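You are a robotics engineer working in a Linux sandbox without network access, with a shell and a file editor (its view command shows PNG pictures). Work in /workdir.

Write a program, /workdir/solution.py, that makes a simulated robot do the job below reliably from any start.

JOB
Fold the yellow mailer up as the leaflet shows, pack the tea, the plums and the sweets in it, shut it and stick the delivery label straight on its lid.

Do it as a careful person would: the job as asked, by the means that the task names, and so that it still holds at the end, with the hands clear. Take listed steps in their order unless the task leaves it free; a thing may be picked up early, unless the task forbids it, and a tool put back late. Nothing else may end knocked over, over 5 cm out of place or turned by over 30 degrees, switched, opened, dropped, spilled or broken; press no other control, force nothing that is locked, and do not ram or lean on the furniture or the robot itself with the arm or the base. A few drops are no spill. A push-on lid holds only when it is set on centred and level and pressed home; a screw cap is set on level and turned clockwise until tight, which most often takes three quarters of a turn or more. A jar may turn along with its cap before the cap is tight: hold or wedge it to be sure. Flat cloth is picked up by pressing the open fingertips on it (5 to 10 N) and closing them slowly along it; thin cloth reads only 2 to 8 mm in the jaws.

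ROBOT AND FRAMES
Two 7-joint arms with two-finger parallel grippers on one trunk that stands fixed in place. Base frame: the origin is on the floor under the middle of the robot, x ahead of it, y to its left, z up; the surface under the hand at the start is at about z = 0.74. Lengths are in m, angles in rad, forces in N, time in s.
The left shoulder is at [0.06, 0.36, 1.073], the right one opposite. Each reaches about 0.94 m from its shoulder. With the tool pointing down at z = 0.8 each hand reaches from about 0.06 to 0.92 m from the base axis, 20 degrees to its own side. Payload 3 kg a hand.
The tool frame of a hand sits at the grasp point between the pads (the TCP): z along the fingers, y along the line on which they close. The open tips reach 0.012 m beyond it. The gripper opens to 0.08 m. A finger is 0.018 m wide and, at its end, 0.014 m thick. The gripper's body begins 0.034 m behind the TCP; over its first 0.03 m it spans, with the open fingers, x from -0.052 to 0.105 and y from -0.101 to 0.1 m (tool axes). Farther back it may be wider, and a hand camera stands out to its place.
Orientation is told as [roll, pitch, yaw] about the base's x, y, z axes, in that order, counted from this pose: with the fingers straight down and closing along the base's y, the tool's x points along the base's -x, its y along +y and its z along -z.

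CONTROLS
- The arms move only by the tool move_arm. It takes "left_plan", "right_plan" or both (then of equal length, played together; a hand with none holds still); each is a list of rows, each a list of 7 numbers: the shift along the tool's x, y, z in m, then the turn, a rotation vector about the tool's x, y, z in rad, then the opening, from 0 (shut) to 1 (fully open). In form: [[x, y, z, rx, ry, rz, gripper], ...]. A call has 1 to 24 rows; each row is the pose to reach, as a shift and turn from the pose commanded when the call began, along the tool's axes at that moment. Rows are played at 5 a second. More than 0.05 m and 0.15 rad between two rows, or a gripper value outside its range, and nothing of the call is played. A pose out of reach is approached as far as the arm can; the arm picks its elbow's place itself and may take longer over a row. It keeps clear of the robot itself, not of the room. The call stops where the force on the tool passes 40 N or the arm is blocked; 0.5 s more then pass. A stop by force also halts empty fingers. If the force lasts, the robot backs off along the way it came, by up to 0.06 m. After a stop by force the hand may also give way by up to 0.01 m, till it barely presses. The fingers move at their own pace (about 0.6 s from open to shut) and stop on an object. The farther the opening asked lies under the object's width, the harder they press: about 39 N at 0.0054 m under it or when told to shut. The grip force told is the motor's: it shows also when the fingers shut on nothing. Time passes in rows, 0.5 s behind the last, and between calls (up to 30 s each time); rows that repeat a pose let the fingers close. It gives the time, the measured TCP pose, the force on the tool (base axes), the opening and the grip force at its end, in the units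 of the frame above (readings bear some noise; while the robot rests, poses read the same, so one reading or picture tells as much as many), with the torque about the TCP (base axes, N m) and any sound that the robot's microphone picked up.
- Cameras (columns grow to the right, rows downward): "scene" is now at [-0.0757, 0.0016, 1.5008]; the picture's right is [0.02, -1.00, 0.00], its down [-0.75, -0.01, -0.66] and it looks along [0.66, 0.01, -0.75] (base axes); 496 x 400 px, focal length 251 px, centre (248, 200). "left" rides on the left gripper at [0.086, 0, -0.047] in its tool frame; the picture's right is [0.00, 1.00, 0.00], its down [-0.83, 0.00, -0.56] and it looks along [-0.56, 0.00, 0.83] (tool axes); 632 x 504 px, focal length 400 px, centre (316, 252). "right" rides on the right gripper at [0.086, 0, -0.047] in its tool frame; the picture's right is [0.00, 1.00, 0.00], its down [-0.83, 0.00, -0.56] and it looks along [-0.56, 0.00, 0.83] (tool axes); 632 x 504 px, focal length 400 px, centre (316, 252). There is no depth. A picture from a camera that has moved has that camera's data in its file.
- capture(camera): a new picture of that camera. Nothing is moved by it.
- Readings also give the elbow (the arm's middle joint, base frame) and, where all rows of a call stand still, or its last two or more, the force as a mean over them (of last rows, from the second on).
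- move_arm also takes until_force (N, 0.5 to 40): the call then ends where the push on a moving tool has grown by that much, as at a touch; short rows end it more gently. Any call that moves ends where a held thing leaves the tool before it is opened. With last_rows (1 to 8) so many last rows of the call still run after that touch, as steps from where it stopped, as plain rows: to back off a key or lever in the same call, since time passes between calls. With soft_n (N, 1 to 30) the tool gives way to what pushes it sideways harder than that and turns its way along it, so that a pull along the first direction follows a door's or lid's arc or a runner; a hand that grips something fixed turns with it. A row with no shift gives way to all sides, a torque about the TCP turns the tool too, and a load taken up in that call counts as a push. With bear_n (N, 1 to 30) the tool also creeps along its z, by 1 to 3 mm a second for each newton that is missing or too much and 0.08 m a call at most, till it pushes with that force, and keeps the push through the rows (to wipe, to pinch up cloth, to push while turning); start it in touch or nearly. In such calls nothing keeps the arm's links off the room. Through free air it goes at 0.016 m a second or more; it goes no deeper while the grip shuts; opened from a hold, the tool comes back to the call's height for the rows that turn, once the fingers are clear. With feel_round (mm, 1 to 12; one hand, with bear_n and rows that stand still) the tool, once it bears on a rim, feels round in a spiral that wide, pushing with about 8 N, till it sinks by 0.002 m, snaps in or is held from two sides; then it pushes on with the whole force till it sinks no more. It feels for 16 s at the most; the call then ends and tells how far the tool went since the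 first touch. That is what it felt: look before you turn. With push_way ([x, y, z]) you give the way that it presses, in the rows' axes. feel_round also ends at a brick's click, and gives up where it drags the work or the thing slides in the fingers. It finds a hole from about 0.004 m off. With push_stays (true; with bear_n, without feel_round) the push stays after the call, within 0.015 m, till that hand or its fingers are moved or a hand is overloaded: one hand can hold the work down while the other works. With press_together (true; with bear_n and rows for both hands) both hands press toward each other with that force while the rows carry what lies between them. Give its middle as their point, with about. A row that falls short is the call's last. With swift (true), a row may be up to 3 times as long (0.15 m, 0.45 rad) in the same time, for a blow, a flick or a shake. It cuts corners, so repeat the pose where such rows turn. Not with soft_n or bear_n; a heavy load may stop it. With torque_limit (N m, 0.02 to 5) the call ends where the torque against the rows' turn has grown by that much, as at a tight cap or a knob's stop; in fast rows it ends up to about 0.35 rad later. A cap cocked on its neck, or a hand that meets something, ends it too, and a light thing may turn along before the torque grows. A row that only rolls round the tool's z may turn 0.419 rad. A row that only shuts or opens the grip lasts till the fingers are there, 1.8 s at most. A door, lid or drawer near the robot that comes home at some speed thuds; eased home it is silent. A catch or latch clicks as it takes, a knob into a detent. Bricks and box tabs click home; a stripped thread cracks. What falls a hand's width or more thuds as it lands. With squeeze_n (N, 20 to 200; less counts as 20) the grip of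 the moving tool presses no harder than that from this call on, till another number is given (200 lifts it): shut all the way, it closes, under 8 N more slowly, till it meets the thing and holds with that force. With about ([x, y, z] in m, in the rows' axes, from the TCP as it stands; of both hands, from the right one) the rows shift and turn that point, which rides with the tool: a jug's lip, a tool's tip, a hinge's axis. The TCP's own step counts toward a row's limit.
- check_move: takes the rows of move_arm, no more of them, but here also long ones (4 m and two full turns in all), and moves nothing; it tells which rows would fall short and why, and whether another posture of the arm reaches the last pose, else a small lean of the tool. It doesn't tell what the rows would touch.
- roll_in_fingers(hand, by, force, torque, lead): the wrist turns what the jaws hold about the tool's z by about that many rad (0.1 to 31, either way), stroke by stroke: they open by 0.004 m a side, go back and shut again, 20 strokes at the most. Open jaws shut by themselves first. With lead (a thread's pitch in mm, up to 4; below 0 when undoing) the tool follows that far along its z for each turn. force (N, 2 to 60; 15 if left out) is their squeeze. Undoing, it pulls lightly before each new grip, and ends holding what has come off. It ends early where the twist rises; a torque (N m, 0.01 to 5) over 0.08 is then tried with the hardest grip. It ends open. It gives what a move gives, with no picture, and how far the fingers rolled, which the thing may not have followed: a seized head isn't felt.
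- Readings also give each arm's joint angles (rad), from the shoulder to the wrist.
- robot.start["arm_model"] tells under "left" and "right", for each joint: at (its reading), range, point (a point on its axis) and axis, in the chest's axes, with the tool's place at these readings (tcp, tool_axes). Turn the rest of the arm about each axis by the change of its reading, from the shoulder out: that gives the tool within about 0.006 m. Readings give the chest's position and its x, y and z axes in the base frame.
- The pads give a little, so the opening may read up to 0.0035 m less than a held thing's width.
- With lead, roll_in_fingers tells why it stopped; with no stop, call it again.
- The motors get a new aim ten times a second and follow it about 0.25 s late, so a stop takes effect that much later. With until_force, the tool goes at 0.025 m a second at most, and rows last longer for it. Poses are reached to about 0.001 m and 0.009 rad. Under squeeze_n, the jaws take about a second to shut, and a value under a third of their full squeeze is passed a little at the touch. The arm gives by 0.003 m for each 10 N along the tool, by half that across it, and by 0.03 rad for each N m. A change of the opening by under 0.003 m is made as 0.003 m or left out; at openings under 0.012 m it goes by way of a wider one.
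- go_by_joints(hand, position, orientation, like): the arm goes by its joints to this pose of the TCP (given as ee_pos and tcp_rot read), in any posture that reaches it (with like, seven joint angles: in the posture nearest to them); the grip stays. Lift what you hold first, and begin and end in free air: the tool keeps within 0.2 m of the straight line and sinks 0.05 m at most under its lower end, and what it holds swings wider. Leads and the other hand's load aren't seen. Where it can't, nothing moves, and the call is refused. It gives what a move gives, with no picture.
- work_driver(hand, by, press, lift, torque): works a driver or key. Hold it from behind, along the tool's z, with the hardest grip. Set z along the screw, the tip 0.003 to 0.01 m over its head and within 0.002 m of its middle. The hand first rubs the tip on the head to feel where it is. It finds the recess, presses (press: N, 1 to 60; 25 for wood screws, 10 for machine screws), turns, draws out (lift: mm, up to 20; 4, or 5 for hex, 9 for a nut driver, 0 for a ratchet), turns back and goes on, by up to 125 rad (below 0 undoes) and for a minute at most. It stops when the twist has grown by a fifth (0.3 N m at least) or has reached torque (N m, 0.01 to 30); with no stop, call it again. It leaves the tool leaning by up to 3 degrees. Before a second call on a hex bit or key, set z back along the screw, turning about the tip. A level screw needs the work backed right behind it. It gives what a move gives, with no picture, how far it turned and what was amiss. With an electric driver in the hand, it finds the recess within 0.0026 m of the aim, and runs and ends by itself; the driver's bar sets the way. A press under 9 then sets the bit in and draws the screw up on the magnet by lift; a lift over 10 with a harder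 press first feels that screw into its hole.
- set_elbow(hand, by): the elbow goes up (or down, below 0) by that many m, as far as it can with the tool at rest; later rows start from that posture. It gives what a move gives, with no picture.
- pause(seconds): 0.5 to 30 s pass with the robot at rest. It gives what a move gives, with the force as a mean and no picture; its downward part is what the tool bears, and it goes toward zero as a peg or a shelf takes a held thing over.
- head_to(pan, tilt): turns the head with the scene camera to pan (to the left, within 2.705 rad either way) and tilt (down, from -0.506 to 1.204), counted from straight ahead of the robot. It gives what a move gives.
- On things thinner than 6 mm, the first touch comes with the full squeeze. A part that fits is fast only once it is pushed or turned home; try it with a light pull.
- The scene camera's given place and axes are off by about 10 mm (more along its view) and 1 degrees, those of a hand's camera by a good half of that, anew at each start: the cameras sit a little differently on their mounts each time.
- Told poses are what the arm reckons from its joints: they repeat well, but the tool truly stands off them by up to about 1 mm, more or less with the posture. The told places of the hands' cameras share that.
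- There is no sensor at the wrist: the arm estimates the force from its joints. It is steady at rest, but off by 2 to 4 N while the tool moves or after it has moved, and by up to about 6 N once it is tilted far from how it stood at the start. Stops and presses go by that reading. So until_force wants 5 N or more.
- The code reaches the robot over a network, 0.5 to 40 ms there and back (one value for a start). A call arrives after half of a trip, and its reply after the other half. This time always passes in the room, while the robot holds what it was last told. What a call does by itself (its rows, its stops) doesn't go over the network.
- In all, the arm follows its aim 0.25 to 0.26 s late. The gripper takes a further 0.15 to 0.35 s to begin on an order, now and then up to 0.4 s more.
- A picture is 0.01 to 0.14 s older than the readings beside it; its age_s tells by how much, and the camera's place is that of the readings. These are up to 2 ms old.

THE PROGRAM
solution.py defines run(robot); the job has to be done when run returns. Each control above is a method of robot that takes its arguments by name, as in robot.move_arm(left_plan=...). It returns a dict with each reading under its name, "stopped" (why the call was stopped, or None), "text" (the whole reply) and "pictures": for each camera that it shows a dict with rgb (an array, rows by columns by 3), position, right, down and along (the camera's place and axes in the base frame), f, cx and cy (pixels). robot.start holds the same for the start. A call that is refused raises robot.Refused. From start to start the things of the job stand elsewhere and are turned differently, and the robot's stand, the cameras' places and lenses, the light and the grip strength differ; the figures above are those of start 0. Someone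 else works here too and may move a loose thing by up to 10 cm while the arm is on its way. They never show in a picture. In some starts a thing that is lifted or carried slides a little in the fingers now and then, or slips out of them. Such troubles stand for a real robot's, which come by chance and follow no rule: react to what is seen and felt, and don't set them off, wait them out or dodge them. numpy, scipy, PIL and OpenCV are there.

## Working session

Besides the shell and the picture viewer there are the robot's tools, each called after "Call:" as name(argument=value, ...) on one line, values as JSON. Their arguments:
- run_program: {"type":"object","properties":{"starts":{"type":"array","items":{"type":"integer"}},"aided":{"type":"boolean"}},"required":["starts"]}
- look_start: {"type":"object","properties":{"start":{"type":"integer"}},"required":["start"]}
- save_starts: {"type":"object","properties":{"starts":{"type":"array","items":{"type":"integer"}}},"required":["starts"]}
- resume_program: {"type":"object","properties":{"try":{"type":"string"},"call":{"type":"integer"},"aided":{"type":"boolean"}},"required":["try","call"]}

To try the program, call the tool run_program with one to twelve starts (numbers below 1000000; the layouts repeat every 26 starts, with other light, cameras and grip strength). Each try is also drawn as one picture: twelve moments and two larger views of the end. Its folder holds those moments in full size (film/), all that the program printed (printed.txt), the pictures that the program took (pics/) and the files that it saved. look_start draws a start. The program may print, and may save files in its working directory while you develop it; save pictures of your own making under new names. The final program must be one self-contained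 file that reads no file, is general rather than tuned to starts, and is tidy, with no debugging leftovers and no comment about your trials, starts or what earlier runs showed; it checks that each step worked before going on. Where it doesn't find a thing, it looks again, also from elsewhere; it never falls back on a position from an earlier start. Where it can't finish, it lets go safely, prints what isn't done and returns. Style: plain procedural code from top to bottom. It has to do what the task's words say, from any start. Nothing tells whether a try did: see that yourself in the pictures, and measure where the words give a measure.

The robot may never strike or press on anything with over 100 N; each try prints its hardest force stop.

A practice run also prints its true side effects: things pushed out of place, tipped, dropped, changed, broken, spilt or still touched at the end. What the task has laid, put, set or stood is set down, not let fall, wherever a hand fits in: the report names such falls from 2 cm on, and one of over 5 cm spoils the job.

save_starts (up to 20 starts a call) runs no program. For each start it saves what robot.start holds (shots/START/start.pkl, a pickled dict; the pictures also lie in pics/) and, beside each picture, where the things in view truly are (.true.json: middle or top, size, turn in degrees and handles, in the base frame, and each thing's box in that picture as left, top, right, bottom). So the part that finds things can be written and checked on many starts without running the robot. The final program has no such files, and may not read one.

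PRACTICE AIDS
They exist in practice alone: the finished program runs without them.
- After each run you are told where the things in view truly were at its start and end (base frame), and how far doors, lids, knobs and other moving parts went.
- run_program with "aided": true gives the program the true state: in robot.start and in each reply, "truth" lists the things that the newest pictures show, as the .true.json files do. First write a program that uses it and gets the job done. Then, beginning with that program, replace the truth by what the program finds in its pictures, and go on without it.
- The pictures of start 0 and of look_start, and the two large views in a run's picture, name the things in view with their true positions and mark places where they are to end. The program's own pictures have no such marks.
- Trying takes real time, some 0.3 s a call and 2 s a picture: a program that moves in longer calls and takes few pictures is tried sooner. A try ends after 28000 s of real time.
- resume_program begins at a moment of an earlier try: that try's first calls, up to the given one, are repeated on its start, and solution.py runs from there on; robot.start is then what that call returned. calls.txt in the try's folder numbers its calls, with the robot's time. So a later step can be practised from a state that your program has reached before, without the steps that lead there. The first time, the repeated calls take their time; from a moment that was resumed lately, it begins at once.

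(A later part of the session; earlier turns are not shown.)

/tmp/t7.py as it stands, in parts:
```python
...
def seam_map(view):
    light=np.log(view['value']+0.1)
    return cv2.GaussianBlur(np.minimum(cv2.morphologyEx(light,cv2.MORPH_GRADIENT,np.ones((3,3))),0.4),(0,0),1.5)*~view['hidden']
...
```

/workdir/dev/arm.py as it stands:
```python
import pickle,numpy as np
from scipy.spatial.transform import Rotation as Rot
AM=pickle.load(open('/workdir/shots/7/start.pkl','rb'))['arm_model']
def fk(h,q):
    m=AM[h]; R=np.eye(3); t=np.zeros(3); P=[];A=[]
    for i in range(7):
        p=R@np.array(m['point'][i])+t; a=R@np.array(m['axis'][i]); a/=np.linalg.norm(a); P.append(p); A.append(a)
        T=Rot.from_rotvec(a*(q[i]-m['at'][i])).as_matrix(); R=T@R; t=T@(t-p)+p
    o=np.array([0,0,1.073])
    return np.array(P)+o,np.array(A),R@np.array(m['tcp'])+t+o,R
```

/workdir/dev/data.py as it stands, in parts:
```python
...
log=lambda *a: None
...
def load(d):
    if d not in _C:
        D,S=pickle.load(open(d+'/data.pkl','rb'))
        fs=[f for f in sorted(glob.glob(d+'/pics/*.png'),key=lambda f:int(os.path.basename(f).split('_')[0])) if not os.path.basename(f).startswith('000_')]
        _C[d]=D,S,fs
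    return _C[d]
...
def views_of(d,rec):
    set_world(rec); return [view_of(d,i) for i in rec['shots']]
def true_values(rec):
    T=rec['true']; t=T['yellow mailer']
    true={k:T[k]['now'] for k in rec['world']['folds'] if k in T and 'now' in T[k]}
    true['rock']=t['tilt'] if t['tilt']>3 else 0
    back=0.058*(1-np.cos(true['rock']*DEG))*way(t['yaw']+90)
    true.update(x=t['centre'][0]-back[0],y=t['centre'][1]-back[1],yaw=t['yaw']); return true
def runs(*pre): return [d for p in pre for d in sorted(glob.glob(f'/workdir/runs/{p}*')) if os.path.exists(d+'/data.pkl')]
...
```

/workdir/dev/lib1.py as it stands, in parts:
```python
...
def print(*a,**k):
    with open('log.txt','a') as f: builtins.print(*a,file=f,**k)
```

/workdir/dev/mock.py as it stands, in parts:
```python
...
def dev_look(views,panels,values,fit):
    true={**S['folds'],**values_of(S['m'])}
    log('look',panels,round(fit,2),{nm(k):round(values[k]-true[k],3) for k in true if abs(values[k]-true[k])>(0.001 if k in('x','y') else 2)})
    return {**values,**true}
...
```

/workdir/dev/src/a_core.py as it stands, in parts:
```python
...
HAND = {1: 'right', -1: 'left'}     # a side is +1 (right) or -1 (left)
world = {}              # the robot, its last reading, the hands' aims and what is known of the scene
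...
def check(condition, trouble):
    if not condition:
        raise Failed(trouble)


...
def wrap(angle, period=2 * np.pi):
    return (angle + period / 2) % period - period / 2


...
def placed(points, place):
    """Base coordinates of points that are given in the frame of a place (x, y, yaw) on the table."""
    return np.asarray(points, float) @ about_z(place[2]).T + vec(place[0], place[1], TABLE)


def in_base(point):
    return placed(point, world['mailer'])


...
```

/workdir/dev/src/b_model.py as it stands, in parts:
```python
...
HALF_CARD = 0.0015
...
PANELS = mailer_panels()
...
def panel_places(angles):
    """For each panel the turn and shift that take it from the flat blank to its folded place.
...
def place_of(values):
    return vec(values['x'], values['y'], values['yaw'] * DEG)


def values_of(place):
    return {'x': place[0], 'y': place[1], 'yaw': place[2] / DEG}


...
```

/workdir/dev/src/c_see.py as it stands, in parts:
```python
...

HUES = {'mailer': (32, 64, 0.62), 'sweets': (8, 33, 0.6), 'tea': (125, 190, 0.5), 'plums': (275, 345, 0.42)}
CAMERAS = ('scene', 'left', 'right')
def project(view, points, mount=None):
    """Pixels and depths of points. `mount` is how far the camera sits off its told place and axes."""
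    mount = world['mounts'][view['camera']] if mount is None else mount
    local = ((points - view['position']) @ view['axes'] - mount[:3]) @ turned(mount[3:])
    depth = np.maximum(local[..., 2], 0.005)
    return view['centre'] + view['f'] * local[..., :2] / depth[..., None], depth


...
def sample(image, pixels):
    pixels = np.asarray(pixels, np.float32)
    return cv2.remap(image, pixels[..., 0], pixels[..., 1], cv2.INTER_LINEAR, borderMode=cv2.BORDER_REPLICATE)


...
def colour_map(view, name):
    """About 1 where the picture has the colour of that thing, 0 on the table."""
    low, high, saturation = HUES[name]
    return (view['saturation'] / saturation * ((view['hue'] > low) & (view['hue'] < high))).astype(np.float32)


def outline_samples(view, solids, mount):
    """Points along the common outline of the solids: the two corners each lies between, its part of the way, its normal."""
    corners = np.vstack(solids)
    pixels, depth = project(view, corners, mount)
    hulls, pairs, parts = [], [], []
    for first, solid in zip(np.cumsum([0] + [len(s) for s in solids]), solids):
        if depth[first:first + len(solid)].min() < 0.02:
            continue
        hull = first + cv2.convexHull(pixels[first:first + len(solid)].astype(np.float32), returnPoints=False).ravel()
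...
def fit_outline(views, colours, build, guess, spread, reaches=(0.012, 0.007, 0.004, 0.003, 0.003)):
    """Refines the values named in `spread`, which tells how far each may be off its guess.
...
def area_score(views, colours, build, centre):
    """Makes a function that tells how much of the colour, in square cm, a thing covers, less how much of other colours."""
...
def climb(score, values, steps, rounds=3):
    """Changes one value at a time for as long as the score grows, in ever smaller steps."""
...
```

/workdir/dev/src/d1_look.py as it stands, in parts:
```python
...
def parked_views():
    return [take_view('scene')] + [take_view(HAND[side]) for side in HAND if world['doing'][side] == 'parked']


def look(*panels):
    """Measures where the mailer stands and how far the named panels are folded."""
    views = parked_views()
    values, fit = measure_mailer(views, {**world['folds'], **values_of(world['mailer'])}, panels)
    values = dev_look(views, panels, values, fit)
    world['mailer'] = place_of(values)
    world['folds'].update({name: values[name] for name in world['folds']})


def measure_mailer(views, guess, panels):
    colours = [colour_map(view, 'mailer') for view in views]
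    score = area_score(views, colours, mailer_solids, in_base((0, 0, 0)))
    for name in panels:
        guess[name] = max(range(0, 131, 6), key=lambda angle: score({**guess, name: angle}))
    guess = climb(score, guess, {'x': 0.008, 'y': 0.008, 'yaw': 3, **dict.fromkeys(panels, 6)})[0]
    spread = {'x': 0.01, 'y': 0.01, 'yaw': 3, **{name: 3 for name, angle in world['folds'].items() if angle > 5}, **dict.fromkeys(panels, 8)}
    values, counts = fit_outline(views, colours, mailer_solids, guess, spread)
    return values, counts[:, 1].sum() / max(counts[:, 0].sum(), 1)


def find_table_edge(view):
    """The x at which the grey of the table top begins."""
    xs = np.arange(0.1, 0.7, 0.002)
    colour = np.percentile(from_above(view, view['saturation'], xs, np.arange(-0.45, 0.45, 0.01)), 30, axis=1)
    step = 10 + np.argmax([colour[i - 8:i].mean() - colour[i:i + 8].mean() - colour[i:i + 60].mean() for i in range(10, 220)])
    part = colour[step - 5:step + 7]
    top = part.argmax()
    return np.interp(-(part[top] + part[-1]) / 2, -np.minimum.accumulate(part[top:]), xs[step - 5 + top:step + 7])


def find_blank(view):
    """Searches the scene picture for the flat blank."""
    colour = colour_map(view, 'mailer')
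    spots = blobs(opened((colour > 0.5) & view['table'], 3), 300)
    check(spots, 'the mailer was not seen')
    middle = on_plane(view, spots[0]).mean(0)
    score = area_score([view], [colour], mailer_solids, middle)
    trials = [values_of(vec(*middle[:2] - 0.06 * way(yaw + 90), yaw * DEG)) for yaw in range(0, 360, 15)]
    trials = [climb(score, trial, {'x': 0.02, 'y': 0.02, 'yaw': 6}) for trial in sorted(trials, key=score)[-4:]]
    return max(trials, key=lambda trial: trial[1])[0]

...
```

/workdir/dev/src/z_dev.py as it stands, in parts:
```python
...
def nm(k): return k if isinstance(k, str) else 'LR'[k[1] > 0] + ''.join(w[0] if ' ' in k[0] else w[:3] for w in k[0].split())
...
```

```bash
cd /workdir && ls runs | tail -20; for d in runs/069_*; do echo "== $d"; grep -E "DONE|FAILED|STOP|plan|TEXT" $d/log.txt | cut -c1-170 | head -40; done
```

```text
060_start85
061_start7
062_start7
063_start7
064_start7
065_start7
066_start7
067_start7
068_start11
068_start23
069_start0
069_start12
069_start17
069_start25
069_start5
069_start7
070_start7
071_start2
071_start22
071_start23
== runs/069_start0
t24 c19 DONE finding the things
plan 4.5 1 [ 0.3907  0.09   -1.5708] [ 0.495   0.12   -1.5708]
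t24 c19 DONE choosing where to work
   FAILED set_aside ('plums', array([0.5017, 0.5   ])) the fingers met something beside the plums
t168 c101 DONE creasing the back wall
t243 c137 DONE raising the front wall
t277 c148 DONE raising the back wall
t309 c164 DONE folding the ears in
t356 c189 DONE folding the ears in
   TEXT 209 right hand out of reach, approached as far as the arm can: row 4 (row 4: the arm would meet the other arm; short by 0.01 m and 0.0 rad)
   FAILED fold_side_wall (1,) the right hand fell short
   FAILED fold_side_wall (1,) the tabs did not click home
   TEXT 306 right hand out of reach, approached as far as the arm can: row 4 (row 4: the arm would meet the other arm; short by 0.005 m and 0.0 rad)
   FAILED fold_side_wall (1,) the right hand fell short
== runs/069_start12
t25 c21 DONE finding the things
plan 4.77 -1 [ 0.4379 -0.03   -1.5708] [ 0.4689  0.04   -1.5708]
t25 c21 DONE choosing where to work
   FAILED set_aside ('plums', array([0.7039, 0.26  ])) the plums was not gripped
t265 c156 DONE creasing the back wall
   TEXT 189 left hand out of reach, approached as far as the arm can: row 3 (row 3: the arm would meet the robot's body; short by 0.037 m and 0.0 rad)
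t341 c192 DONE raising the front wall
t373 c203 DONE raising the back wall
t405 c219 DONE folding the ears in
t450 c244 DONE folding the ears in
   STOP 307 stopped in row 1 (right hand): the held thing left the tool; the commanded pose is now the measured one
   STOP 308 stopped in row 4 (right hand): the held thing left the tool; the commanded pose is now the measured one
t591 c323 DONE folding the side walls
   STOP 351 stopped in row 6 (left hand): the held thing left the tool; the commanded pose is now the measured one
   STOP 353 stopped in row 4 (left hand): the held thing left the tool; the commanded pose is now the measured one
t679 c371 DONE folding the side walls
   FAILED pack_carton ('tea',) the tea was not seen
t711 c394 DONE packing the tea
t744 c411 DONE packing the plums
t772 c429 DONE packing the sweets
t811 c447 DONE folding the wings of the lid
t856 c468 DONE folding the wings of the lid
t913 c498 DONE shutting the lid
t987 c536 DONE sticking the label on
== runs/069_start17
t21 c19 DONE finding the things
plan 7.06 1 [ 0.3377  0.18   -1.5708] [ 0.465   0.3    -1.9897]
t21 c19 DONE choosing where to work
t148 c85 DONE creasing the back wall
t224 c121 DONE raising the front wall
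t257 c132 DONE raising the back wall
t291 c148 DONE folding the ears in
t337 c173 DONE folding the ears in
   STOP 233 stopped in row 6 (right hand): the held thing left the tool; the commanded pose is now the measured one
   STOP 237 stopped in row 6 (right hand): the held thing left the tool; the commanded pose is now the measured one
t480 c257 DONE folding the side walls
   STOP 285 stopped in row 6 (left hand): the held thing left the tool; the commanded pose is now the measured one
   STOP 287 stopped in row 4 (left hand): the held thing left the tool; the commanded pose is now the measured one
t568 c305 DONE folding the side walls
   FAILED pack_carton ('tea',) the tea was not seen
== runs/069_start25
t22 c19 DONE finding the things
plan 5.61 1 [ 0.3361  0.     -1.5708] [ 0.42    0.06   -1.9897]
t22 c19 DONE choosing where to work
t127 c73 DONE creasing the back wall
t204 c109 DONE raising the front wall
t237 c120 DONE raising the back wall
   TEXT 125 right hand out of reach, approached as far as the arm can: row 5 (row 5: joint 5, 6 at its end (1 is at the shoulder); short by 0.011 m and 0.105 rad)
   FAILED fold_ears (1,) the right hand fell short
   TEXT 148 right hand out of reach, approached as far as the arm can: row 4 (row 4: joint 5, 6 at its end (1 is at the shoulder); short by 0.003 m and 0.035 rad)
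   FAILED fold_ears (1,) the right hand fell short
   TEXT 153 right hand out of reach, approached as far as the arm can: row 2 (row 2: joint 5, 6 at its end (1 is at the shoulder); short by 0.035 m and 0.017 rad)
   TEXT 171 right hand out of reach, approached as far as the arm can: row 4 (row 4: joint 5, 6 at its end (1 is at the shoulder); short by 0.003 m and 0.035 rad)
   FAILED fold_ears (1,) the right hand fell short
   TEXT 173 right hand out of reach, approached as far as the arm can: row 2 (row 2: joint 5, 6 at its end (1 is at the shoulder); short by 0.011 m and 0.0 rad)
   TEXT 174 right hand out of reach, approached as far as the arm can: row 1 (row 1: joint 5, 6 at its end (1 is at the shoulder); short by 0.031 m and 0.0 rad)
== runs/069_start5
t23 c19 DONE finding the things
plan 0.49 -1 [ 0.4866 -0.06   -1.5708] [ 0.4876 -0.06   -1.5708]
t23 c19 DONE choosing where to work
t87 c50 DONE creasing the back wall
t157 c86 DONE raising the front wall
t190 c97 DONE raising the back wall
t222 c113 DONE folding the ears in
t267 c138 DONE folding the ears in
   STOP 198 stopped in row 6 (right hand): the held thing left the tool; the commanded pose is now the measured one
   STOP 201 stopped in row 3 (right hand): the held thing left the tool; the commanded pose is now the measured one
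t400 c217 DONE folding the side walls
   STOP 246 stopped in row 4 (left hand): the held thing left the tool; the commanded pose is now the measured one
   STOP 250 stopped in row 5 (left hand): the held thing left the tool; the commanded pose is now the measured one
t487 c265 DONE folding the side walls
   FAILED pack_carton ('tea',) the tea was not gripped
== runs/069_start7
t22 c19 DONE finding the things
plan 2.73 -1 [ 0.3862 -0.06   -1.5708] [ 0.45   -0.02   -1.6755]
t22 c19 DONE choosing where to work
t145 c83 DONE creasing the back wall
t217 c119 DONE raising the front wall
t248 c130 DONE raising the back wall
t280 c146 DONE folding the ears in
t325 c171 DONE folding the ears in
   STOP 234 stopped in row 2 (right hand): the held thing left the tool; the commanded pose is now the measured one
   STOP 236 stopped in row 5 (right hand): the held thing left the tool; the commanded pose is now the measured one
t457 c250 DONE folding the side walls
   STOP 278 stopped in row 6 (left hand): the held thing left the tool; the commanded pose is now the measured one
   STOP 281 stopped in row 3 (left hand): the held thing left the tool; the commanded pose is now the measured one
   STOP 284 stopped in row 5 (left hand): the held thing left the tool; the commanded pose is now the measured one
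t546 c299 DONE folding the side walls
   FAILED pack_carton ('tea',) the tea was not seen
```

```bash
cd /workdir && cat dev/data.py dev/mock.py; python3 - <<'E'
import json
L=json.load(open('dev/layouts.json'))
print(type(L), len(L))
k=list(L)[0] if isinstance(L,dict) else 0
print(L[k])
E
```

```text
# offline access to recorded runs: exec this file; load(dir) -> DATA; views_of(dir, rec)
import glob,pickle,json,time,sys,os,numpy as np
from PIL import Image
for f in sorted(glob.glob('/workdir/dev/src/*.py')): exec(compile(open(f).read(),f,'exec'))
log=lambda *a: None
_C={}
def load(d):
    if d not in _C:
        D,S=pickle.load(open(d+'/data.pkl','rb'))
        fs=[f for f in sorted(glob.glob(d+'/pics/*.png'),key=lambda f:int(os.path.basename(f).split('_')[0])) if not os.path.basename(f).startswith('000_')]
        _C[d]=D,S,fs
    return _C[d]
def picture_of(f):
    j=json.load(open(f[:-4]+'.json')); j['rgb']=np.array(Image.open(f).convert('RGB')); return j
def set_world(rec):
    world.clear(); world.update(copy.deepcopy(rec['world']))
def view_of(d,i,cam=None,reading_=None):
    D,S,fs=load(d)
    cam=cam or S[i]['camera']; assert cam in fs[i],(cam,fs[i])
    world['reading']=reading_ or S[i]['reading']
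    pic=picture_of(fs[i])
    class R:
        def capture(s,camera): return {'pictures':{camera:pic}}
    world['robot']=R()
    v=take_view(cam); v['rgb']=pic['rgb']; v['file']=fs[i]; return v
def views_of(d,rec):
    set_world(rec); return [view_of(d,i) for i in rec['shots']]
def true_values(rec):
    T=rec['true']; t=T['yellow mailer']
    true={k:T[k]['now'] for k in rec['world']['folds'] if k in T and 'now' in T[k]}
    true['rock']=t['tilt'] if t['tilt']>3 else 0
    back=0.058*(1-np.cos(true['rock']*DEG))*way(t['yaw']+90)
    true.update(x=t['centre'][0]-back[0],y=t['centre'][1]-back[1],yaw=t['yaw']); return true
def runs(*pre): return [d for p in pre for d in sorted(glob.glob(f'/workdir/runs/{p}*')) if os.path.exists(d+'/data.pkl')]
def sheet(ims,cols,name='/workdir/m1.png',w=None):
    w=w or max(i.shape[1] for i in ims); ims=[cv2.resize(i,(w,int(w*i.shape[0]/i.shape[1])),interpolation=cv2.INTER_AREA) for i in ims]; h=max(i.shape[0] for i in ims)
    W=np.zeros((h*((len(ims)+cols-1)//cols),w*cols,3),np.uint8)
    for k,i in enumerate(ims): W[(k//cols)*h:(k//cols)*h+i.shape[0],(k%cols)*w:(k%cols+1)*w]=i if i.ndim==3 else i[...,None]
    Image.fromarray(W).save(name)
def bright(rgb): return (255*(rgb/255.)**0.7).astype(np.uint8)
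# kinematic mock: catches exceptions, records poses; python3 dev/mock.py LAYOUT...
import glob,pickle,json,time,sys,os,numpy as np
os.makedirs('/tmp/mock',exist_ok=True); os.chdir('/tmp/mock')
for f in sorted(glob.glob('/workdir/dev/src/*.py')): exec(compile(open(f).read(),f,'exec'))
L=json.load(open('/workdir/dev/layouts.json'))
import inspect
log=lambda *a: VERB and print(*a)
record=lambda *a,**k: None
VERB=int(os.environ.get('V',0))
S={}; POSES=[]
class Mock:
    class Refused(Exception): pass
    def __init__(s,n):
        s.start=pickle.load(open(f'/workdir/shots/{n}/start.pkl','rb')); s.r={k:v for k,v in s.start.items() if k not in('pictures','truth')}
        world['reading']=s.r; s.pose={side:measured(side) for side in HAND}; s.t=0; s.held=0
    def reply(s,**k):
        for side,(p,R,w) in s.pose.items():
            h=HAND[side]; s.r[h+'_ee_pos']=list(p); s.r[h+'_tcp_rot']=list(Rotation.from_matrix(R@TOOL_DOWN).as_euler('xyz')); s.r[h+'_opening']=max(w,S['held'] if side<0 and S['held'] else 0.0027)
            s.r[h+'_elbow']=[0.1,-0.36*side,1.39]
        return {**s.r,'t':s.t,'stopped':None,'text':'',**k}
    def rec(s,fast,kind='row'):
        st=[f.function for f in inspect.stack(0) if f.filename.startswith('/workdir/dev/src') and f.function not in('g','move','move_both','attempt','run','feel','set_width','<dictcomp>')]
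        for q in fast: POSES.append(dict(q,stack=st,mailer=S['m'].copy(),folds=dict(S['folds']),kind=kind))
    def move_arm(s,**k):
        st=dict(s.pose); plans={side:k[h+'_plan'] for side,h in HAND.items() if h+'_plan' in k}; out=[]
        n=len(next(iter(plans.values()))); assert 1<=n<=24
        for i in range(n):
            for side,pl in plans.items():
                r=np.array(pl[i]); p=(st[side][0]+st[side][1]@r[:3],st[side][1]@turned(r[3:6]),r[6]*FULL); o=s.pose[side]
                assert np.linalg.norm(p[0]-o[0])<=0.05 and np.linalg.norm(turn_of(p[1]@o[1].T))<=0.15
                s.pose[side]=p
            out.append(dict(pose=dict(s.pose),moving=list(plans)))
        s.rec(out); s.t+=n*0.2+0.5
        seat='seat_tabs' in POSES[-1]['stack']
        touch='until_force' in k and not {'spread_cartons','pick_carton'}&set(POSES[-1]['stack'])
        return s.reply(stopped='touch' if touch else None,heard='click' if seat else '')
    def go_by_joints(s,hand,position,orientation,like):
        side=1 if hand=='right' else -1; s.pose[side]=(np.array(position),Rotation.from_euler('xyz',orientation).as_matrix()@TOOL_DOWN,s.pose[side][2]); s.t+=3
        s.rec([dict(pose=dict(s.pose),moving=[side])],'joints'); return s.reply()
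    def pause(s,seconds): s.t+=seconds; return s.reply()
    def head_to(s,**k): return s.reply()
    def check_move(s,**k): return {'text':'every row is in reach'}
    def capture(s,camera):
        S['pics']+=1
        pic=dict(s.start['pictures'][camera])
        if camera!='scene':
            p,R,_=s.pose[1 if camera=='right' else -1]
            pic.update(position=p+R@[0.086,0,-0.047],right=R@[0,1,0],down=R@unit([-0.83,0,-0.56]),along=R@unit([-0.56,0,0.83]))
        v={'camera':camera,'position':np.array(pic['position']),'f':pic['f'],'axes':np.array([pic['right'],pic['down'],pic['along']]).T,'centre':vec(pic['cx'],pic['cy'])-0.5,'value':np.zeros(pic['rgb'].shape[:2])}
        keep=world['mounts']; world['mounts']={camera:np.zeros(6)}
        g=on_plane(v,pixel_grid(v)); im=np.zeros(pic['rgb'].shape,np.uint8); im[:]=(110,85,20); l=S['l']
        im[(g[...,0]>l['edge'])&(g[...,0]<l['edge']+0.8)&(abs(g[...,1])<0.73)]=120
        lf=l['leaf'] or [l['edge']+0.62,l['m'][1]*0.7,-90]; lab=vec(*l['label'][:2],l['label'][2]*DEG)
        things=[([placed([(x,y,z) for x in(-.21,.21) for y,z in((-0.04,0),(0.04,0.265))],vec(*lf[:2],lf[2]*DEG))],(190,190,190)),([placed(block(FEEDER,0,FEEDER_BEHIND),lab)],(35,37,42)),
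                ([placed(block(LABEL,0.075),lab)],(200,200,200)),(mailer_solids({**S['folds'],**values_of(S['m'])}),(170,125,15))]
        things+=[([placed(block(CARTONS[n]),S['c'][n])],c) for n,c in(('tea',(10,90,55)),('plums',(90,20,80)),('sweets',(190,90,30)))]
        for so,c in things: im[painted(v,so)]=c
        world['mounts']=keep
        return s.reply(pictures={camera:{**pic,'rgb':im}})
def after(name,fn):
    f=globals()[name]
    def wrapped(*a,**k):
        r=f(*a,**k); fn(*a); return r
    globals()[name]=wrapped
def before(name,fn):
    f=globals()[name]
    def wrapped(*a,**k):
        fn(*a); return f(*a,**k)
    globals()[name]=wrapped
F=lambda **k: S['folds'].update(k)
before('drag_mailer',lambda g:(S.update(m=g.copy()),S.update(drags=S['drags']+1)))
after('lift_front_edge',lambda side,x,c,*a: F(back=20) if c>0 else F(front=74))
after('slide_mailer',lambda side,g:S.update(m=g.copy()))
after('sweep_wing',lambda *a:F(back=72))
after('fold_ear',lambda side,end,r:S['folds'].update({(('back ear' if end>0 else 'front ear'),side):82,'back':63,'front':63}))
after('raise_side_wall',lambda side,f:S['folds'].update({('outer',side):38,('inner',side):46,'front':max(72,S['folds']['front'])}))
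after('roll_side_wall',lambda side:S['folds'].update(dict.fromkeys(['front','back',('outer',side),('inner',side),('top',side),('front ear',side),('back ear',side)],89)))
before('pick_carton',lambda n:S.update(held=CARTONS[n][0]))
after('set_aside',lambda n,spot:(S['c'].update({n:world['cartons'][n]}),S.update(held=0,aside=S['aside']+[n])))
def packed(*p):
    if np.linalg.norm(in_mailer(p[-1][0])[:2])<0.06:
        n=[k for k in CARTONS if abs(BERTHS[k]-in_mailer(p[-1][0])[0])<0.002][0]; S['c'][n]=vec(*in_base((BERTHS[n],0,0))[:2],S['m'][2]); S['held']=0
after('carry',packed)
before('look',lambda *p:[S['folds'].update({k:92}) for k in p if k[0]=='wing'])
after('tuck_lid_in',lambda s:F(lid=91,tuck=90))
def dev_look(views,panels,values,fit):
    true={**S['folds'],**values_of(S['m'])}
    log('look',panels,round(fit,2),{nm(k):round(values[k]-true[k],3) for k in true if abs(values[k]-true[k])>(0.001 if k in('x','y') else 2)})
    return {**values,**true}
def mock(n,last=None):
    l=L[str(n)]; POSES.clear(); P['last']=last
    S.update(l=l,m=vec(*l['m'][:2],l['m'][2]*DEG),folds=dict.fromkeys([*PANELS,'rock'],0.0),c={k:vec(*l[k][:2],l[k][2]*DEG) for k in CARTONS},held=0,pics=0,drags=0,aside=[])
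    r=Mock(n); t0=time.time(); CALLS[0]=0; run(r)
    print(n,'t=%.0f calls=%d pics=%d drags=%d'%(r.t,CALLS[0],S['pics'],S['drags']),S['aside'],'hand',world['edge hand'],'E',np.round(world['edge place'][:2],2),'W',np.round(world['work place']/[1,1,DEG],2),'%.0fs'%(time.time()-t0))
    pickle.dump(POSES,open(f'/tmp/mock/poses{n}.pkl','wb'))
if __name__=='__main__':
    for a in sys.argv[1:]: mock(int(a),os.environ.get('LAST'))
<class 'dict'> 26
{'edge': 0.285, 'm': [0.602, 0.081, -40.0], 'tea': [0.652, 0.499, 5.0], 'plums': [0.503, 0.359, -106.0], 'sweets': [0.635, 0.401, -31.0], 'label': [0.485, -0.379, -95.0], 'feeder': [0.528, -0.382, -95.0], 'leaf': [0.9016309001969384, 0.1400000000000008, -93.4203559051289]}
```

```bash
cd /workdir && python3 - <<'E'
import json
L=json.load(open('dev/layouts.json'))
for k,l in L.items():
    print(k, 'e%.2f'%l['edge'], 'm',l['m'], 'lab',l['label'], 'leaf',[round(v,2) for v in l['leaf']] if l['leaf'] else None, 'c',[l[c][:2] for c in ('tea','plums','sweets')])
E
cat dev/sweep.py | head -60; cat dev/ik.py
```

```text
0 e0.28 m [0.602, 0.081, -40.0] lab [0.485, -0.379, -95.0] leaf [0.9, 0.14, -93.42] c [[0.652, 0.499], [0.503, 0.359], [0.635, 0.401]]
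1 e0.33 m [0.476, -0.002, -68.0] lab [0.664, -0.417, -76.0] leaf [0.93, -0.1, -88.55] c [[0.777, 0.216], [0.676, 0.196], [0.591, 0.323]]
2 e0.33 m [0.528, -0.043, -104.0] lab [0.684, -0.313, -88.0] leaf [0.94, 0.05, -78.86] c [[0.733, 0.33], [0.501, 0.236], [0.589, 0.349]]
3 e0.23 m [0.382, 0.125, -122.0] lab [0.412, -0.296, -99.0] leaf [0.84, 0.01, -109.0] c [[0.569, 0.54], [0.309, 0.339], [0.428, 0.414]]
4 e0.28 m [0.381, 0.141, -100.0] lab [0.479, -0.214, -125.0] leaf [0.87, 0.21, -97.94] c [[0.581, 0.484], [0.619, 0.298], [0.444, 0.474]]
5 e0.39 m [0.532, 0.042, -116.0] lab [0.741, -0.333, -77.0] leaf [0.97, 0.09, -103.83] c [[0.606, 0.463], [0.504, 0.319], [0.665, 0.309]]
6 e0.28 m [0.479, 0.103, -109.0] lab [0.64, -0.239, -89.0] leaf [0.92, 0.06, -75.0] c [[0.709, 0.447], [0.511, 0.381], [0.675, 0.349]]
7 e0.28 m [0.483, -0.07, -92.0] lab [0.54, -0.504, -68.0] leaf [0.88, 0.02, -97.28] c [[0.6, 0.191], [0.604, 0.305], [0.434, 0.243]]
8 e0.28 m [0.391, -0.046, -86.0] lab [0.514, -0.402, -69.0] leaf [0.83, -0.01, -90.0] c [[0.548, 0.181], [0.53, 0.301], [0.663, 0.198]]
9 e0.28 m [0.377, 0.015, -92.0] lab [0.579, -0.371, -106.0] leaf [0.83, 0.02, -70.78] c [[0.65, 0.205], [0.494, 0.244], [0.529, 0.383]]
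10 e0.28 m [0.539, 0.039, 131.0] lab [0.488, -0.322, -120.0] leaf [0.92, 0.16, -87.84] c [[0.676, 0.331], [0.455, 0.452], [0.387, 0.308]]
11 e0.28 m [0.477, 0.037, -5.0] lab [0.474, -0.246, -98.0] leaf [0.88, -0.03, -87.0] c [[0.606, 0.427], [0.432, 0.382], [0.439, 0.477]]
12 e0.33 m [0.612, -0.054, 80.0] lab [0.646, -0.343, -112.0] leaf [0.89, -0.05, -106.6] c [[0.471, 0.28], [0.495, 0.19], [0.594, 0.286]]
13 e0.28 m [0.51, 0.083, -41.0] lab [0.455, -0.315, -72.0] leaf [0.86, 0.28, -92.45] c [[0.64, 0.419], [0.429, 0.463], [0.723, 0.489]]
14 e0.33 m [0.586, -0.004, -12.0] lab [0.599, -0.348, -59.0] leaf [0.93, 0.11, -84.31] c [[0.605, 0.339], [0.594, 0.431], [0.401, 0.226]]
15 e0.33 m [0.609, -0.11, -44.0] lab [0.461, -0.5, -68.0] leaf [0.92, -0.03, -94.42] c [[0.726, 0.251], [0.503, 0.144], [0.607, 0.185]]
16 e0.28 m [0.401, 0.136, -110.0] lab [0.537, -0.215, -123.0] leaf [0.77, 0.24, -82.5] c [[0.562, 0.379], [0.488, 0.54], [0.373, 0.371]]
17 e0.23 m [0.4, 0.154, -102.0] lab [0.423, -0.104, -121.0] leaf [0.85, 0.23, -90.0] c [[0.542, 0.492], [0.387, 0.509], [0.637, 0.388]]
18 e0.23 m [0.451, -0.092, -7.0] lab [0.57, -0.345, -116.0] leaf [0.83, 0.1, -92.92] c [[0.604, 0.25], [0.384, 0.438], [0.307, 0.25]]
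19 e0.28 m [0.465, -0.028, -21.0] lab [0.535, -0.358, -75.0] leaf [0.93, -0.04, -87.0] c [[0.754, 0.251], [0.486, 0.389], [0.369, 0.36]]
20 e0.39 m [0.565, -0.143, 90.0] lab [0.531, -0.468, -75.0] leaf None c [[0.772, 0.109], [0.557, 0.331], [0.522, 0.212]]
21 e0.28 m [0.566, 0.152, 157.0] lab [0.434, -0.322, -125.0] leaf [0.88, 0.05, -94.18] c [[0.65, 0.349], [0.45, 0.43], [0.639, 0.448]]
22 e0.23 m [0.46, 0.097, -97.0] lab [0.541, -0.235, -77.0] leaf [0.84, 0.04, -87.51] c [[0.634, 0.433], [0.319, 0.364], [0.55, 0.552]]
23 e0.33 m [0.539, 0.122, -74.0] lab [0.69, -0.156, -58.0] leaf None c [[0.6, 0.364], [0.543, 0.462], [0.755, 0.51]]
24 e0.39 m [0.565, -0.158, 109.0] lab [0.735, -0.409, -111.0] leaf [0.95, -0.06, -83.17] c [[0.815, 0.336], [0.65, 0.196], [0.627, 0.314]]
25 e0.23 m [0.395, -0.03, -87.0] lab [0.455, -0.39, -63.0] leaf [0.83, -0.01, -71.0] c [[0.576, 0.188], [0.552, 0.408], [0.429, 0.304]]
import sys,pickle; sys.path.insert(0,'/workdir/dev')
from clear import *
PO=pickle.load(open(f'/tmp/mock/poses{sys.argv[1]}.pkl','rb'))
def local(q,side):
    p,R,w=q['pose'][side]; T=about_z(-q['mailer'][2]); return T@(p-vec(*q['mailer'][:2],0.74)),T@R,w
H=np.full((80,130),1.0); seen={}
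for i,q in enumerate(PO):
    st=q['stack']
    if {'survey','set_aside'}&set(st): continue
    work=not({'crease_back_wall','stick_label','pick_carton'}&set(st)) and not('raise_front_wall' in st and not {'hold_flap','let_go'}&set(st))
    for side in q['moving']:
        pose=local(q,side)
        if work:
            pts=np.vstack(list(hand_pts(pose).values()))
            np.minimum.at(H,(np.clip(((pts[:,1]+0.3)/0.01).astype(int),0,79),np.clip(((pts[:,0]+0.65)/0.01).astype(int),0,129)),pts[:,2])
        prev=local(PO[i-1],side); fast=np.linalg.norm(prev[0]-pose[0])>0.021
        rep=report(pose,q['folds'],local(q,-side),0.016)
        for item in rep.split('; '):
            if not item: continue
            what,d=item.rsplit(' ',1)
            if '/O' in what or (fast and 'table' not in what):
                key=('/'.join(st[:3][::-1]),side); e=seen.setdefault(key,{}); e[what]=min(e.get(what,99),int(d))
for k,v in seen.items(): print(k,v)
im=np.full(H.shape+(3,),255,np.uint8); im[H<0.28]=(255,220,200); im[H<0.15]=(200,255,200); im[H<0.088]=(0,200,255); im[H<0.034]=(0,0,255)
im=cv2.resize(im[::-1],None,fx=10,fy=10,interpolation=cv2.INTER_NEAREST)
for x in range(-6,7): cv2.line(im,(650+x*100,0),(650+x*100,800),(90,90,90),1); cv2.putText(im,str(x/10),(652+x*100,790),0,0.5,(0,0,0))
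for y in range(-2,5): cv2.line(im,(0,500-y*100),(1300,500-y*100),(90,90,90),1); cv2.putText(im,str(y/10),(2,498-y*100),0,0.5,(0,0,0))
cv2.imwrite('/workdir/m1.png',im)
import numpy as np
from scipy.optimize import least_squares
from scipy.spatial.transform import Rotation as Rot
import sys; sys.path.insert(0,'/workdir/dev')
from arm import fk, AM
def ik(side,pose,q0=None,swivel=0.0):
    """elbow-up IK (swivel>0: elbow outward). returns q, margin to limits, err"""
    h='right' if side>0 else 'left'; m=AM[h]; T0=np.array(m['tool_axes']).T; rg=np.array(m['range'])
    def f(q):
        P,A,t,R=fk(h,q); S,E,W=P[1],P[3],P[5]
        n=np.cross([0,0,1],W-S); n/=np.linalg.norm(n)
        return np.r_[(t-pose[0])*5,Rot.from_matrix(R@T0@pose[1].T).as_rotvec(),0.05*((E-S)@n+side*swivel)]
    best=None
    for j7 in ([0,-1.8,1.8] if q0 is None else [None]):
        q=np.array([side*0.7,-0.2,0,2.3,0,1.0,j7]) if q0 is None else q0
        r=least_squares(f,np.clip(q,rg[:,0]+1e-3,rg[:,1]-1e-3),bounds=(rg[:,0],rg[:,1]),max_nfev=40)
        if best is None or r.cost<best.cost-1e-9: best=r
        if best.cost<1e-8: break
    q=best.x; mg=np.minimum(q-rg[:,0],rg[:,1]-q)
    return q,mg,np.linalg.norm(best.fun[:6]),fk(h,q)[0]
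```

```bash
cd /workdir && for d in runs/069_start12 runs/069_start7 runs/069_start5; do echo "== $d"; grep -E "LOOK" $d/log.txt | sed 's/ || .*//' | cut -c1-150 | tail -n +4; done; ls /tmp/*.py | tr '\n' ' '
```

```text
== runs/069_start12
t142 c94 LOOK3 fit0.88 at 0.513 -0.072 -2 err[0.7,-0.0,0.3] rock=0+0
t160 c104 LOOK3 fit0.86 at 0.495 -0.055 -28 err[1.0,0.3,-0.3] rock=0+0
t200 c126 LOOK3 fit0.86 at 0.472 -0.040 -57 err[0.8,0.6,-0.1] rock=0-0
t218 c136 LOOK3 fit0.83 at 0.439 -0.025 -90 err[0.6,-0.0,0.4] rock=0-0
t265 c156 LOOK3 fit0.86 at 0.440 -0.025 -90 err[1.3,0.6,0.1] back=19+0 rock=19+0
t276 c162 LOOK2 fit0.74 at 0.440 -0.025 -90 err[-0.3,1.2,0.1] 
t312 c173 LOOK2 fit0.97 at 0.444 -0.023 -91 err[0.4,0.3,-0.1] front=74+2
t326 c182 LOOK2 fit0.96 at 0.468 0.040 -90 err[0.4,-0.5,-0.2] 
t341 c192 LOOK2 fit0.93 at 0.468 0.039 -90 err[-0.0,1.1,-0.4] front=74+2
t373 c203 LOOK2 fit0.93 at 0.467 0.039 -90 err[0.0,0.7,-0.1] back=74+1 lid=1-0
t405 c219 LOOK2 fit0.93 at 0.467 0.039 -90 err[0.2,0.8,0.1] front=61+2 back=63+1 Lfe=82-4 Lbe=82+4
t418 c228 LOOK2 fit0.97 at 0.467 0.039 -90 err[0.5,0.3,0.0] 
t450 c244 LOOK2 fit0.97 at 0.467 0.039 -90 err[0.4,0.4,-0.1] front=62+2 back=62+0 Rfe=82-52 Rbe=82+2
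t455 c250 LOOK3 fit0.97 at 0.467 0.039 -90 err[0.1,-0.1,-0.0] 
t509 c277 LOOK3 fit0.94 at 0.467 0.040 -90 err[-0.0,0.5,-0.0] front=72+2 Rout=38-0 Rinn=47+2
t591 c323 LOOK3 fit0.95 at 0.467 0.039 -90 err[0.9,0.4,0.0] Rout=90+1 Rtop=80+10 Rinn=100-11
t635 c345 LOOK2 fit0.96 at 0.466 0.040 -90 err[0.3,-0.9,-0.2] front=88+14 Lout=39-1 Linn=46+3
t679 c371 LOOK3 fit0.97 at 0.466 0.039 -90 err[0.9,0.7,0.2] Lout=90+1 Linn=96-7
t707 c393 LOOK3 fit0.97 at 0.466 0.039 -90 err[1.0,0.7,0.2] 
t772 c429 LOOK3 fit0.96 at 0.466 0.039 -90 err[1.0,-0.2,0.4] 
t785 c436 LOOK2 fit0.99 at 0.466 0.039 -90 err[1.4,0.2,0.0] 
t811 c447 LOOK2 fit0.92 at 0.465 0.038 -90 err[1.7,0.4,-0.1] lid=-1+1 Rwin=94+2
t830 c457 LOOK2 fit0.93 at 0.465 0.038 -90 err[1.5,0.4,0.2] 
t856 c468 LOOK2 fit0.95 at 0.465 0.038 -90 err[1.5,0.5,0.4] lid=-1-0 Rtop=91-10 Rinn=90+10 Lwin=94+14
t913 c498 LOOK3 fit1.00 at 0.465 0.038 -90 err[1.0,0.5,0.1] lid=91-2
t956 c518 LOOK3 fit0.96 at 0.465 0.038 -90 err[-37.3,-5.2,-10.8] 
t987 c536 LOOK3 fit0.96 at 0.465 0.038 -90 err[-41.6,-9.2,-12.2] 
== runs/069_start7
t156 c89 LOOK2 fit0.77 at 0.389 -0.059 -90 err[-0.8,0.6,-0.4] 
t189 c100 LOOK2 fit0.95 at 0.391 -0.058 -91 err[0.1,0.3,-0.2] front=75+3
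t202 c109 LOOK2 fit0.92 at 0.450 -0.020 -96 err[-1.3,-1.2,0.2] 
t217 c119 LOOK2 fit0.90 at 0.450 -0.020 -96 err[-1.1,0.7,-0.0] front=75+2
t248 c130 LOOK2 fit0.91 at 0.449 -0.020 -96 err[-1.1,-0.1,0.3] back=73+1 lid=1+0
t280 c146 LOOK2 fit0.93 at 0.449 -0.020 -96 err[-0.2,0.3,0.1] front=62+3 back=62+0 Lfe=82-16 Lbe=82+5
t293 c155 LOOK2 fit0.95 at 0.449 -0.020 -96 err[-0.9,-1.0,0.2] 
t325 c171 LOOK2 fit0.95 at 0.449 -0.020 -96 err[-0.9,-1.1,0.1] front=63+3 back=63+1 Rfe=82-45 Rbe=82+2
t329 c177 LOOK3 fit0.96 at 0.449 -0.020 -96 err[-0.5,-0.6,-0.0] 
t379 c204 LOOK3 fit0.94 at 0.449 -0.020 -96 err[-0.4,-0.1,0.2] front=72+2 Rout=39-0 Rinn=46+1
t457 c250 LOOK3 fit0.98 at 0.450 -0.021 -96 err[-0.7,-1.0,-0.3] Rout=90+0 Rtop=80+9 Rinn=99-10
t502 c272 LOOK2 fit0.95 at 0.449 -0.021 -96 err[0.1,-2.0,0.3] front=89+3 Lout=37-1 Ltop=12-12 Linn=39+14
t546 c299 LOOK3 fit0.99 at 0.448 -0.020 -96 err[-0.2,-0.9,0.2] Lout=90+1 Ltop=82+7 Linn=97-8
== runs/069_start5
t131 c67 LOOK2 fit0.97 at 0.488 -0.074 -91 err[-0.5,1.1,-0.3] front=72+2
t144 c76 LOOK2 fit0.95 at 0.488 -0.059 -90 err[-0.1,-1.4,0.1] 
t157 c86 LOOK2 fit0.97 at 0.488 -0.059 -90 err[-0.0,0.1,0.1] front=72+2
t190 c97 LOOK2 fit0.92 at 0.487 -0.059 -90 err[-0.0,0.6,0.4] back=74+2 lid=1-1
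t222 c113 LOOK2 fit0.93 at 0.488 -0.060 -90 err[-0.1,0.6,0.5] front=61+4 back=62+1 Lfe=82-45 Lbe=81+4
t235 c122 LOOK2 fit0.95 at 0.488 -0.060 -90 err[-0.1,-0.3,0.2] 
t267 c138 LOOK2 fit0.95 at 0.488 -0.060 -90 err[-0.1,-0.5,0.3] front=61+3 back=63+1 Rfe=81-45 Rbe=82+4
t272 c144 LOOK3 fit0.94 at 0.488 -0.060 -90 err[-0.3,0.1,0.3] 
t321 c171 LOOK3 fit0.94 at 0.489 -0.058 -90 err[-0.5,-0.0,0.5] front=71+3 Rout=38-0 Rinn=45+5
t400 c217 LOOK3 fit0.94 at 0.488 -0.058 -90 err[0.7,-0.1,0.4] Rout=90+1 Rtop=82+7 Rinn=97-8
t444 c239 LOOK2 fit0.90 at 0.487 -0.059 -90 err[0.4,-1.1,0.6] front=88+3 Lout=38-1 Linn=48+3
t487 c265 LOOK3 fit0.96 at 0.486 -0.059 -90 err[1.0,0.5,0.3] Lout=90+1 Linn=96-7
/tmp/c1.py /tmp/c2.py /tmp/c3.py /tmp/c4.py /tmp/p.py /tmp/p2.py /tmp/r.py /tmp/r1.py /tmp/r2.py /tmp/t.py /tmp/t1.py /tmp/t2.py /tmp/t3.py /tmp/t4.py /tmp/t5.py /tmp/t6.py /tmp/t7.py /tmp/t8.py /tmp/t9.py 
```

```bash
cd /tmp && grep -l MORPH_GRADIENT *.py; for f in $(grep -l MORPH_GRADIENT *.py); do echo "# $f"; cat $f; done | head -70
```

```text
t7.py
# t7.py
exec(open('/workdir/dev/data.py').read())
def seam_map(view):
    light=np.log(view['value']+0.1)
    return cv2.GaussianBlur(np.minimum(cv2.morphologyEx(light,cv2.MORPH_GRADIENT,np.ones((3,3))),0.4),(0,0),1.5)*~view['hidden']
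def seam_map2(view):
    light=np.log(view['value']+0.1)
    return cv2.GaussianBlur(np.minimum(cv2.morphologyEx(light,cv2.MORPH_BLACKHAT,np.ones((9,9))),0.5),(0,0),1.5)*~view['hidden']
def cut_edge(name):
    o=np.array(PANELS[name][3]); return np.array([(*(a+(b-a)*t),HALF_CARD) for a,b in zip(o,o[1:]) for t in np.arange(0,1,0.002/np.linalg.norm(b-a))])
for d in runs('069'):
    D,S,fs=load(d)
    for rec in D:
        if rec['kind']!='look': continue
        names=[p for p in rec['panels'] if p[0] in('front ear','back ear','wing','inner')]
        if not names: continue
        vs=[v for v in views_of(d,rec) if v['camera']!='scene']; true=true_values(rec); out=''
        for name in names:
            A=np.arange(0,131,2); tr=true[name]+(true['top',name[1]]-rec['values']['top',name[1]] if name[0]=='inner' else 0)
            out+=f" | {nm(name)} {tr:.0f}:"
            for f,c in((seam_map,'b'),(seam_map2,'g')):
                ms=[f(v) for v in vs]; sc=[]
                for a in A:
                    axes,shift=panel_places({**rec['values'],name:a})[name]; P=placed(cut_edge(name)@axes.T+shift,place_of(rec['values']))
                    sc.append(np.mean([sample(m,project(v,P)[0][None]).mean() for v,m in zip(vs,ms)]))
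                sc=np.array(sc); b=A[sc.argmax()]; out+=f" {b-tr:+4.0f} ({sc.max()/sc[abs(A-b)>14].max():.2f})"
        print(d[-2:],rec['call'],len(vs),out)
```

```bash
cd /workdir && cp -r dev/src dev/src_071 && python3 - <<'E'
import re
p='dev/src/c_see.py'; s=open(p).read()
s=s.replace("HUES = {'mailer': (32, 64, 0.62), 'sweets': (8, 33, 0.6), 'tea': (125, 190, 0.5), 'plums': (275, 345, 0.42)}",
"HUES = {'mailer': (32, 64, 0.62), 'sweets': (8, 33, 0.45), 'tea': (110, 190, 0.22), 'plums': (275, 350, 0.22)}")
s=s.replace('''def outline_samples(view, solids, mount):''','''def seam_map(view):
    """How sharply the brightness changes; the cut edges of the card show in it as lines."""
    sharpness = cv2.morphologyEx(np.log(view['value'] + 0.1), cv2.MORPH_GRADIENT, np.ones((3, 3)))
    return cv2.GaussianBlur(np.minimum(sharpness, 0.4), (0, 0), 1.5) * ~view['hidden']


def outline_samples(view, solids, mount):''')
open(p,'w').write(s)

p='dev/src/d1_look.py'; s=open(p).read()
a=s.index('def look(*panels):'); b=s.index('def find_table_edge(view):')
s=s[:a]+'''def look(*panels):
    """Measures where the mailer stands and how far the named panels are folded."""
    views = parked_views()
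    guess = {**world['folds'], **values_of(world['mailer'])}
    values, fit = measure_mailer(views, guess, panels, 1)
    if fit < 0.7:
        values, fit = max((values, fit), measure_mailer(views, guess, panels, 4), key=lambda result: result[1])
    values = dev_look(views, panels, values, fit)
    check(fit > 0.45, 'the mailer could not be made out')
    world['mailer'] = place_of(values)
    world['folds'].update({name: values[name] for name in panels})


def measure_mailer(views, guess, panels, stride):
    """Returns the place and angles that fit the views best, and the share of the outline that fits."""
    colours = [colour_map(view, 'mailer') for view in views]
    score = area_score(views, colours, mailer_solids, in_base((0, 0, 0)))
    if stride > 1:
        guess = climb(score, guess, {'x': 0.008 * stride, 'y': 0.008 * stride, 'yaw': 3 * stride})[0]
    for name in panels * stride:
        guess = max(({**guess, name: angle} for angle in range(0, 37 if name == 'rock' else 131, 6)), key=score)
    guess = climb(score, guess, {'x': 0.008, 'y': 0.008, 'yaw': 3, **dict.fromkeys(panels, 6)})[0]
    spread = {'x': 0.01, 'y': 0.01, 'yaw': 3, **{name: 3 for name, angle in world['folds'].items() if angle > 5}, **dict.fromkeys(panels, 8)}
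    values, counts = fit_outline(views, colours, mailer_solids, guess, spread)
    seams = [(view, seam_map(view)) for view in views if view['camera'] != 'scene']
    for name in panels:
        if name[0] in ('front ear', 'back ear', 'wing') and seams:
            values = max(({**values, name: angle} for angle in range(0, 131, 2)), key=lambda trial: score(trial) + 80 * on_seam(seams, trial, name))
    return values, counts[:, 1].sum() / max(counts[:, 0].sum(), 1)


def on_seam(seams, values, name):
    """How well the cut edge of a flap lies on a line in the pictures."""
    outline = np.array(PANELS[name][3])
    edge = np.array([(*(a + (b - a) * part), HALF_CARD) for a, b in zip(outline, outline[1:])
                     for part in np.arange(0, 1, 0.002 / np.linalg.norm(b - a))])
    axes, shift = panel_places(values)[name]
    points = placed(edge @ axes.T + shift, place_of(values))
    return np.mean([sample(seam, project(view, points)[0][None]).mean() for view, seam in seams])


'''+s[b:]
open(p,'w').write(s)
E
cat > dev/relook.py <<'E'
# replays the looks of recorded runs with the present perception, carrying its own estimates
exec(open('/workdir/dev/data.py').read())
for d in runs(*sys.argv[1:]):
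    D,S,fs=load(d); own=None; out=[]
    for rec in D:
        if rec['kind']!='look': continue
        panels=tuple(p for p in rec['panels'] if p[0]!='top')
        vs=views_of(d,rec); true=true_values(rec)
        if own is None: own=dict(world['folds'])
        for k,v in rec['world']['folds'].items():
            if v in (89,90) or (k=='rock' and v==0): own[k]=v
        for s_ in HAND:
            if true.get(('outer',s_),0)>85: own.update(dict.fromkeys(['front','back',('front ear',s_),('back ear',s_),('top',s_),('inner',s_)],89))
        world['folds']=dict(own)
        t0=time.time(); values,fit=measure_mailer(vs,{**own,**values_of(world['mailer'])},panels,1)
        own.update({k:values[k] for k in panels})
        e=[(values['x']-true['x'])*1000,(values['y']-true['y'])*1000,wrap(values['yaw']-true['yaw'],360)]
        bad=max(abs(e[0]),abs(e[1]))>1.8 or abs(e[2])>0.7 or fit<0.8
        tr=lambda k: true[k]+(true['top',k[1]] if k[0]=='inner' else 0)
        if bad or set(panels)-{'rock'}: out.append(f"c{rec['call']} "+(f"fit{fit:.2f} {np.round(e,1).tolist()} " if bad else '')+' '.join(f"{nm(k)}={tr(k):.0f}{values[k]-tr(k):+.0f}" for k in panels))
    print(d[-11:],' | '.join(out),'%.1fs'%(time.time()-t0))
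E
python3 dev/relook.py 069
```

```text
/069_start0 c101 back=19+1 rock=19+1 | c118 front=75+3 | c137 front=75+2 | c148 back=74+2 lid=1-1 | c164 front=63+2 back=63+2 Rbe=81+1 Rfe=82+2 | c189 front=63+2 back=63+1 Lbe=82+2 Lfe=82+2 | c221 front=72+2 back=63+1 Rout=32-0 Rinn=48-1 | c292 front=76+3 back=74+1 Rout=10-0 Rinn=71-1 0.3s
069_start12 c156 back=19+0 rock=19+0 | c162 fit0.74 [-0.1, 0.8, 0.1]  | c173 front=74+2 | c192 front=74+2 | c203 back=74+2 lid=1-1 | c219 front=61+2 back=63+1 Lbe=82+2 Lfe=82+2 | c244 front=62+2 back=62+1 Rbe=82+2 Rfe=82+2 | c277 front=72+2 Rout=38-0 Rinn=48+1 | c323 Rout=90+1 | c345 front=88+8 Lout=39-1 Linn=47+2 | c371 Lout=90+1 | c447 fit0.91 [1.8, 0.4, -0.2] lid=-1+0 Rwin=94+2 | c468 lid=-1+0 Lwin=94+0 | c498 lid=91-2 | c518 fit0.96 [-37.3, -5.2, -10.8]  | c536 fit0.96 [-41.6, -9.2, -12.2]  0.2s
069_start17 c85 back=19+1 rock=19+1 | c102 front=75+3 | c121 front=75+2 | c132 back=73+1 lid=1-1 | c148 front=62+2 back=62+1 Rbe=82+0 Rfe=81+1 | c173 front=62+2 back=62+1 Lbe=83+1 Lfe=82+2 | c206 front=72+2 Rout=37+1 Rinn=49-34 | c257 Rout=90+1 | c279 front=88+2 Lout=40-1 Linn=46+2 | c305 Lout=90+1 0.2s
069_start25 c73 back=19+1 rock=19+0 | c79 fit0.87 [-0.7, -1.8, 0.2]  | c90 front=75+3 | c109 front=75+2 | c120 back=73+2 lid=1-1 | c137 front=75+2 back=68+1 Rfe=0+0 Rbe=67+1 | c160 front=75+2 back=64+1 Rfe=0+0 Rbe=69+1 0.1s
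/069_start5 c30 fit0.80 [-0.2, 0.4, 0.2] rock=0-0 | c50 back=19+0 rock=19+0 | c56 fit0.69 [0.4, 0.5, 0.1]  | c67 front=72+2 | c86 front=72+2 | c97 back=74+2 lid=1-1 | c113 front=61+3 back=62+1 Lbe=81+1 Lfe=82+0 | c138 front=61+3 back=63+1 Rbe=82+4 Rfe=81+3 | c171 front=71+2 Rout=38-0 Rinn=49+1 | c217 Rout=90+1 | c239 front=88+7 Lout=38-1 Linn=49+2 | c265 Lout=90+1 0.2s
/069_start7 c83 back=19+0 rock=19-0 | c89 fit0.76 [-0.7, 0.3, -0.3]  | c100 front=75+3 | c119 front=75+2 | c130 back=73+1 lid=1+0 | c146 front=62+2 back=62+0 Lbe=82+2 Lfe=82+2 | c171 front=63+3 back=63+0 Rbe=82+2 Rfe=82+2 | c204 front=72+2 Rout=39-0 Rinn=47+0 | c250 Rout=90+0 | c272 fit0.94 [-0.1, -2.4, 0.3] front=89+3 Lout=37-1 Linn=50+2 | c299 Lout=90+1 0.2s
```

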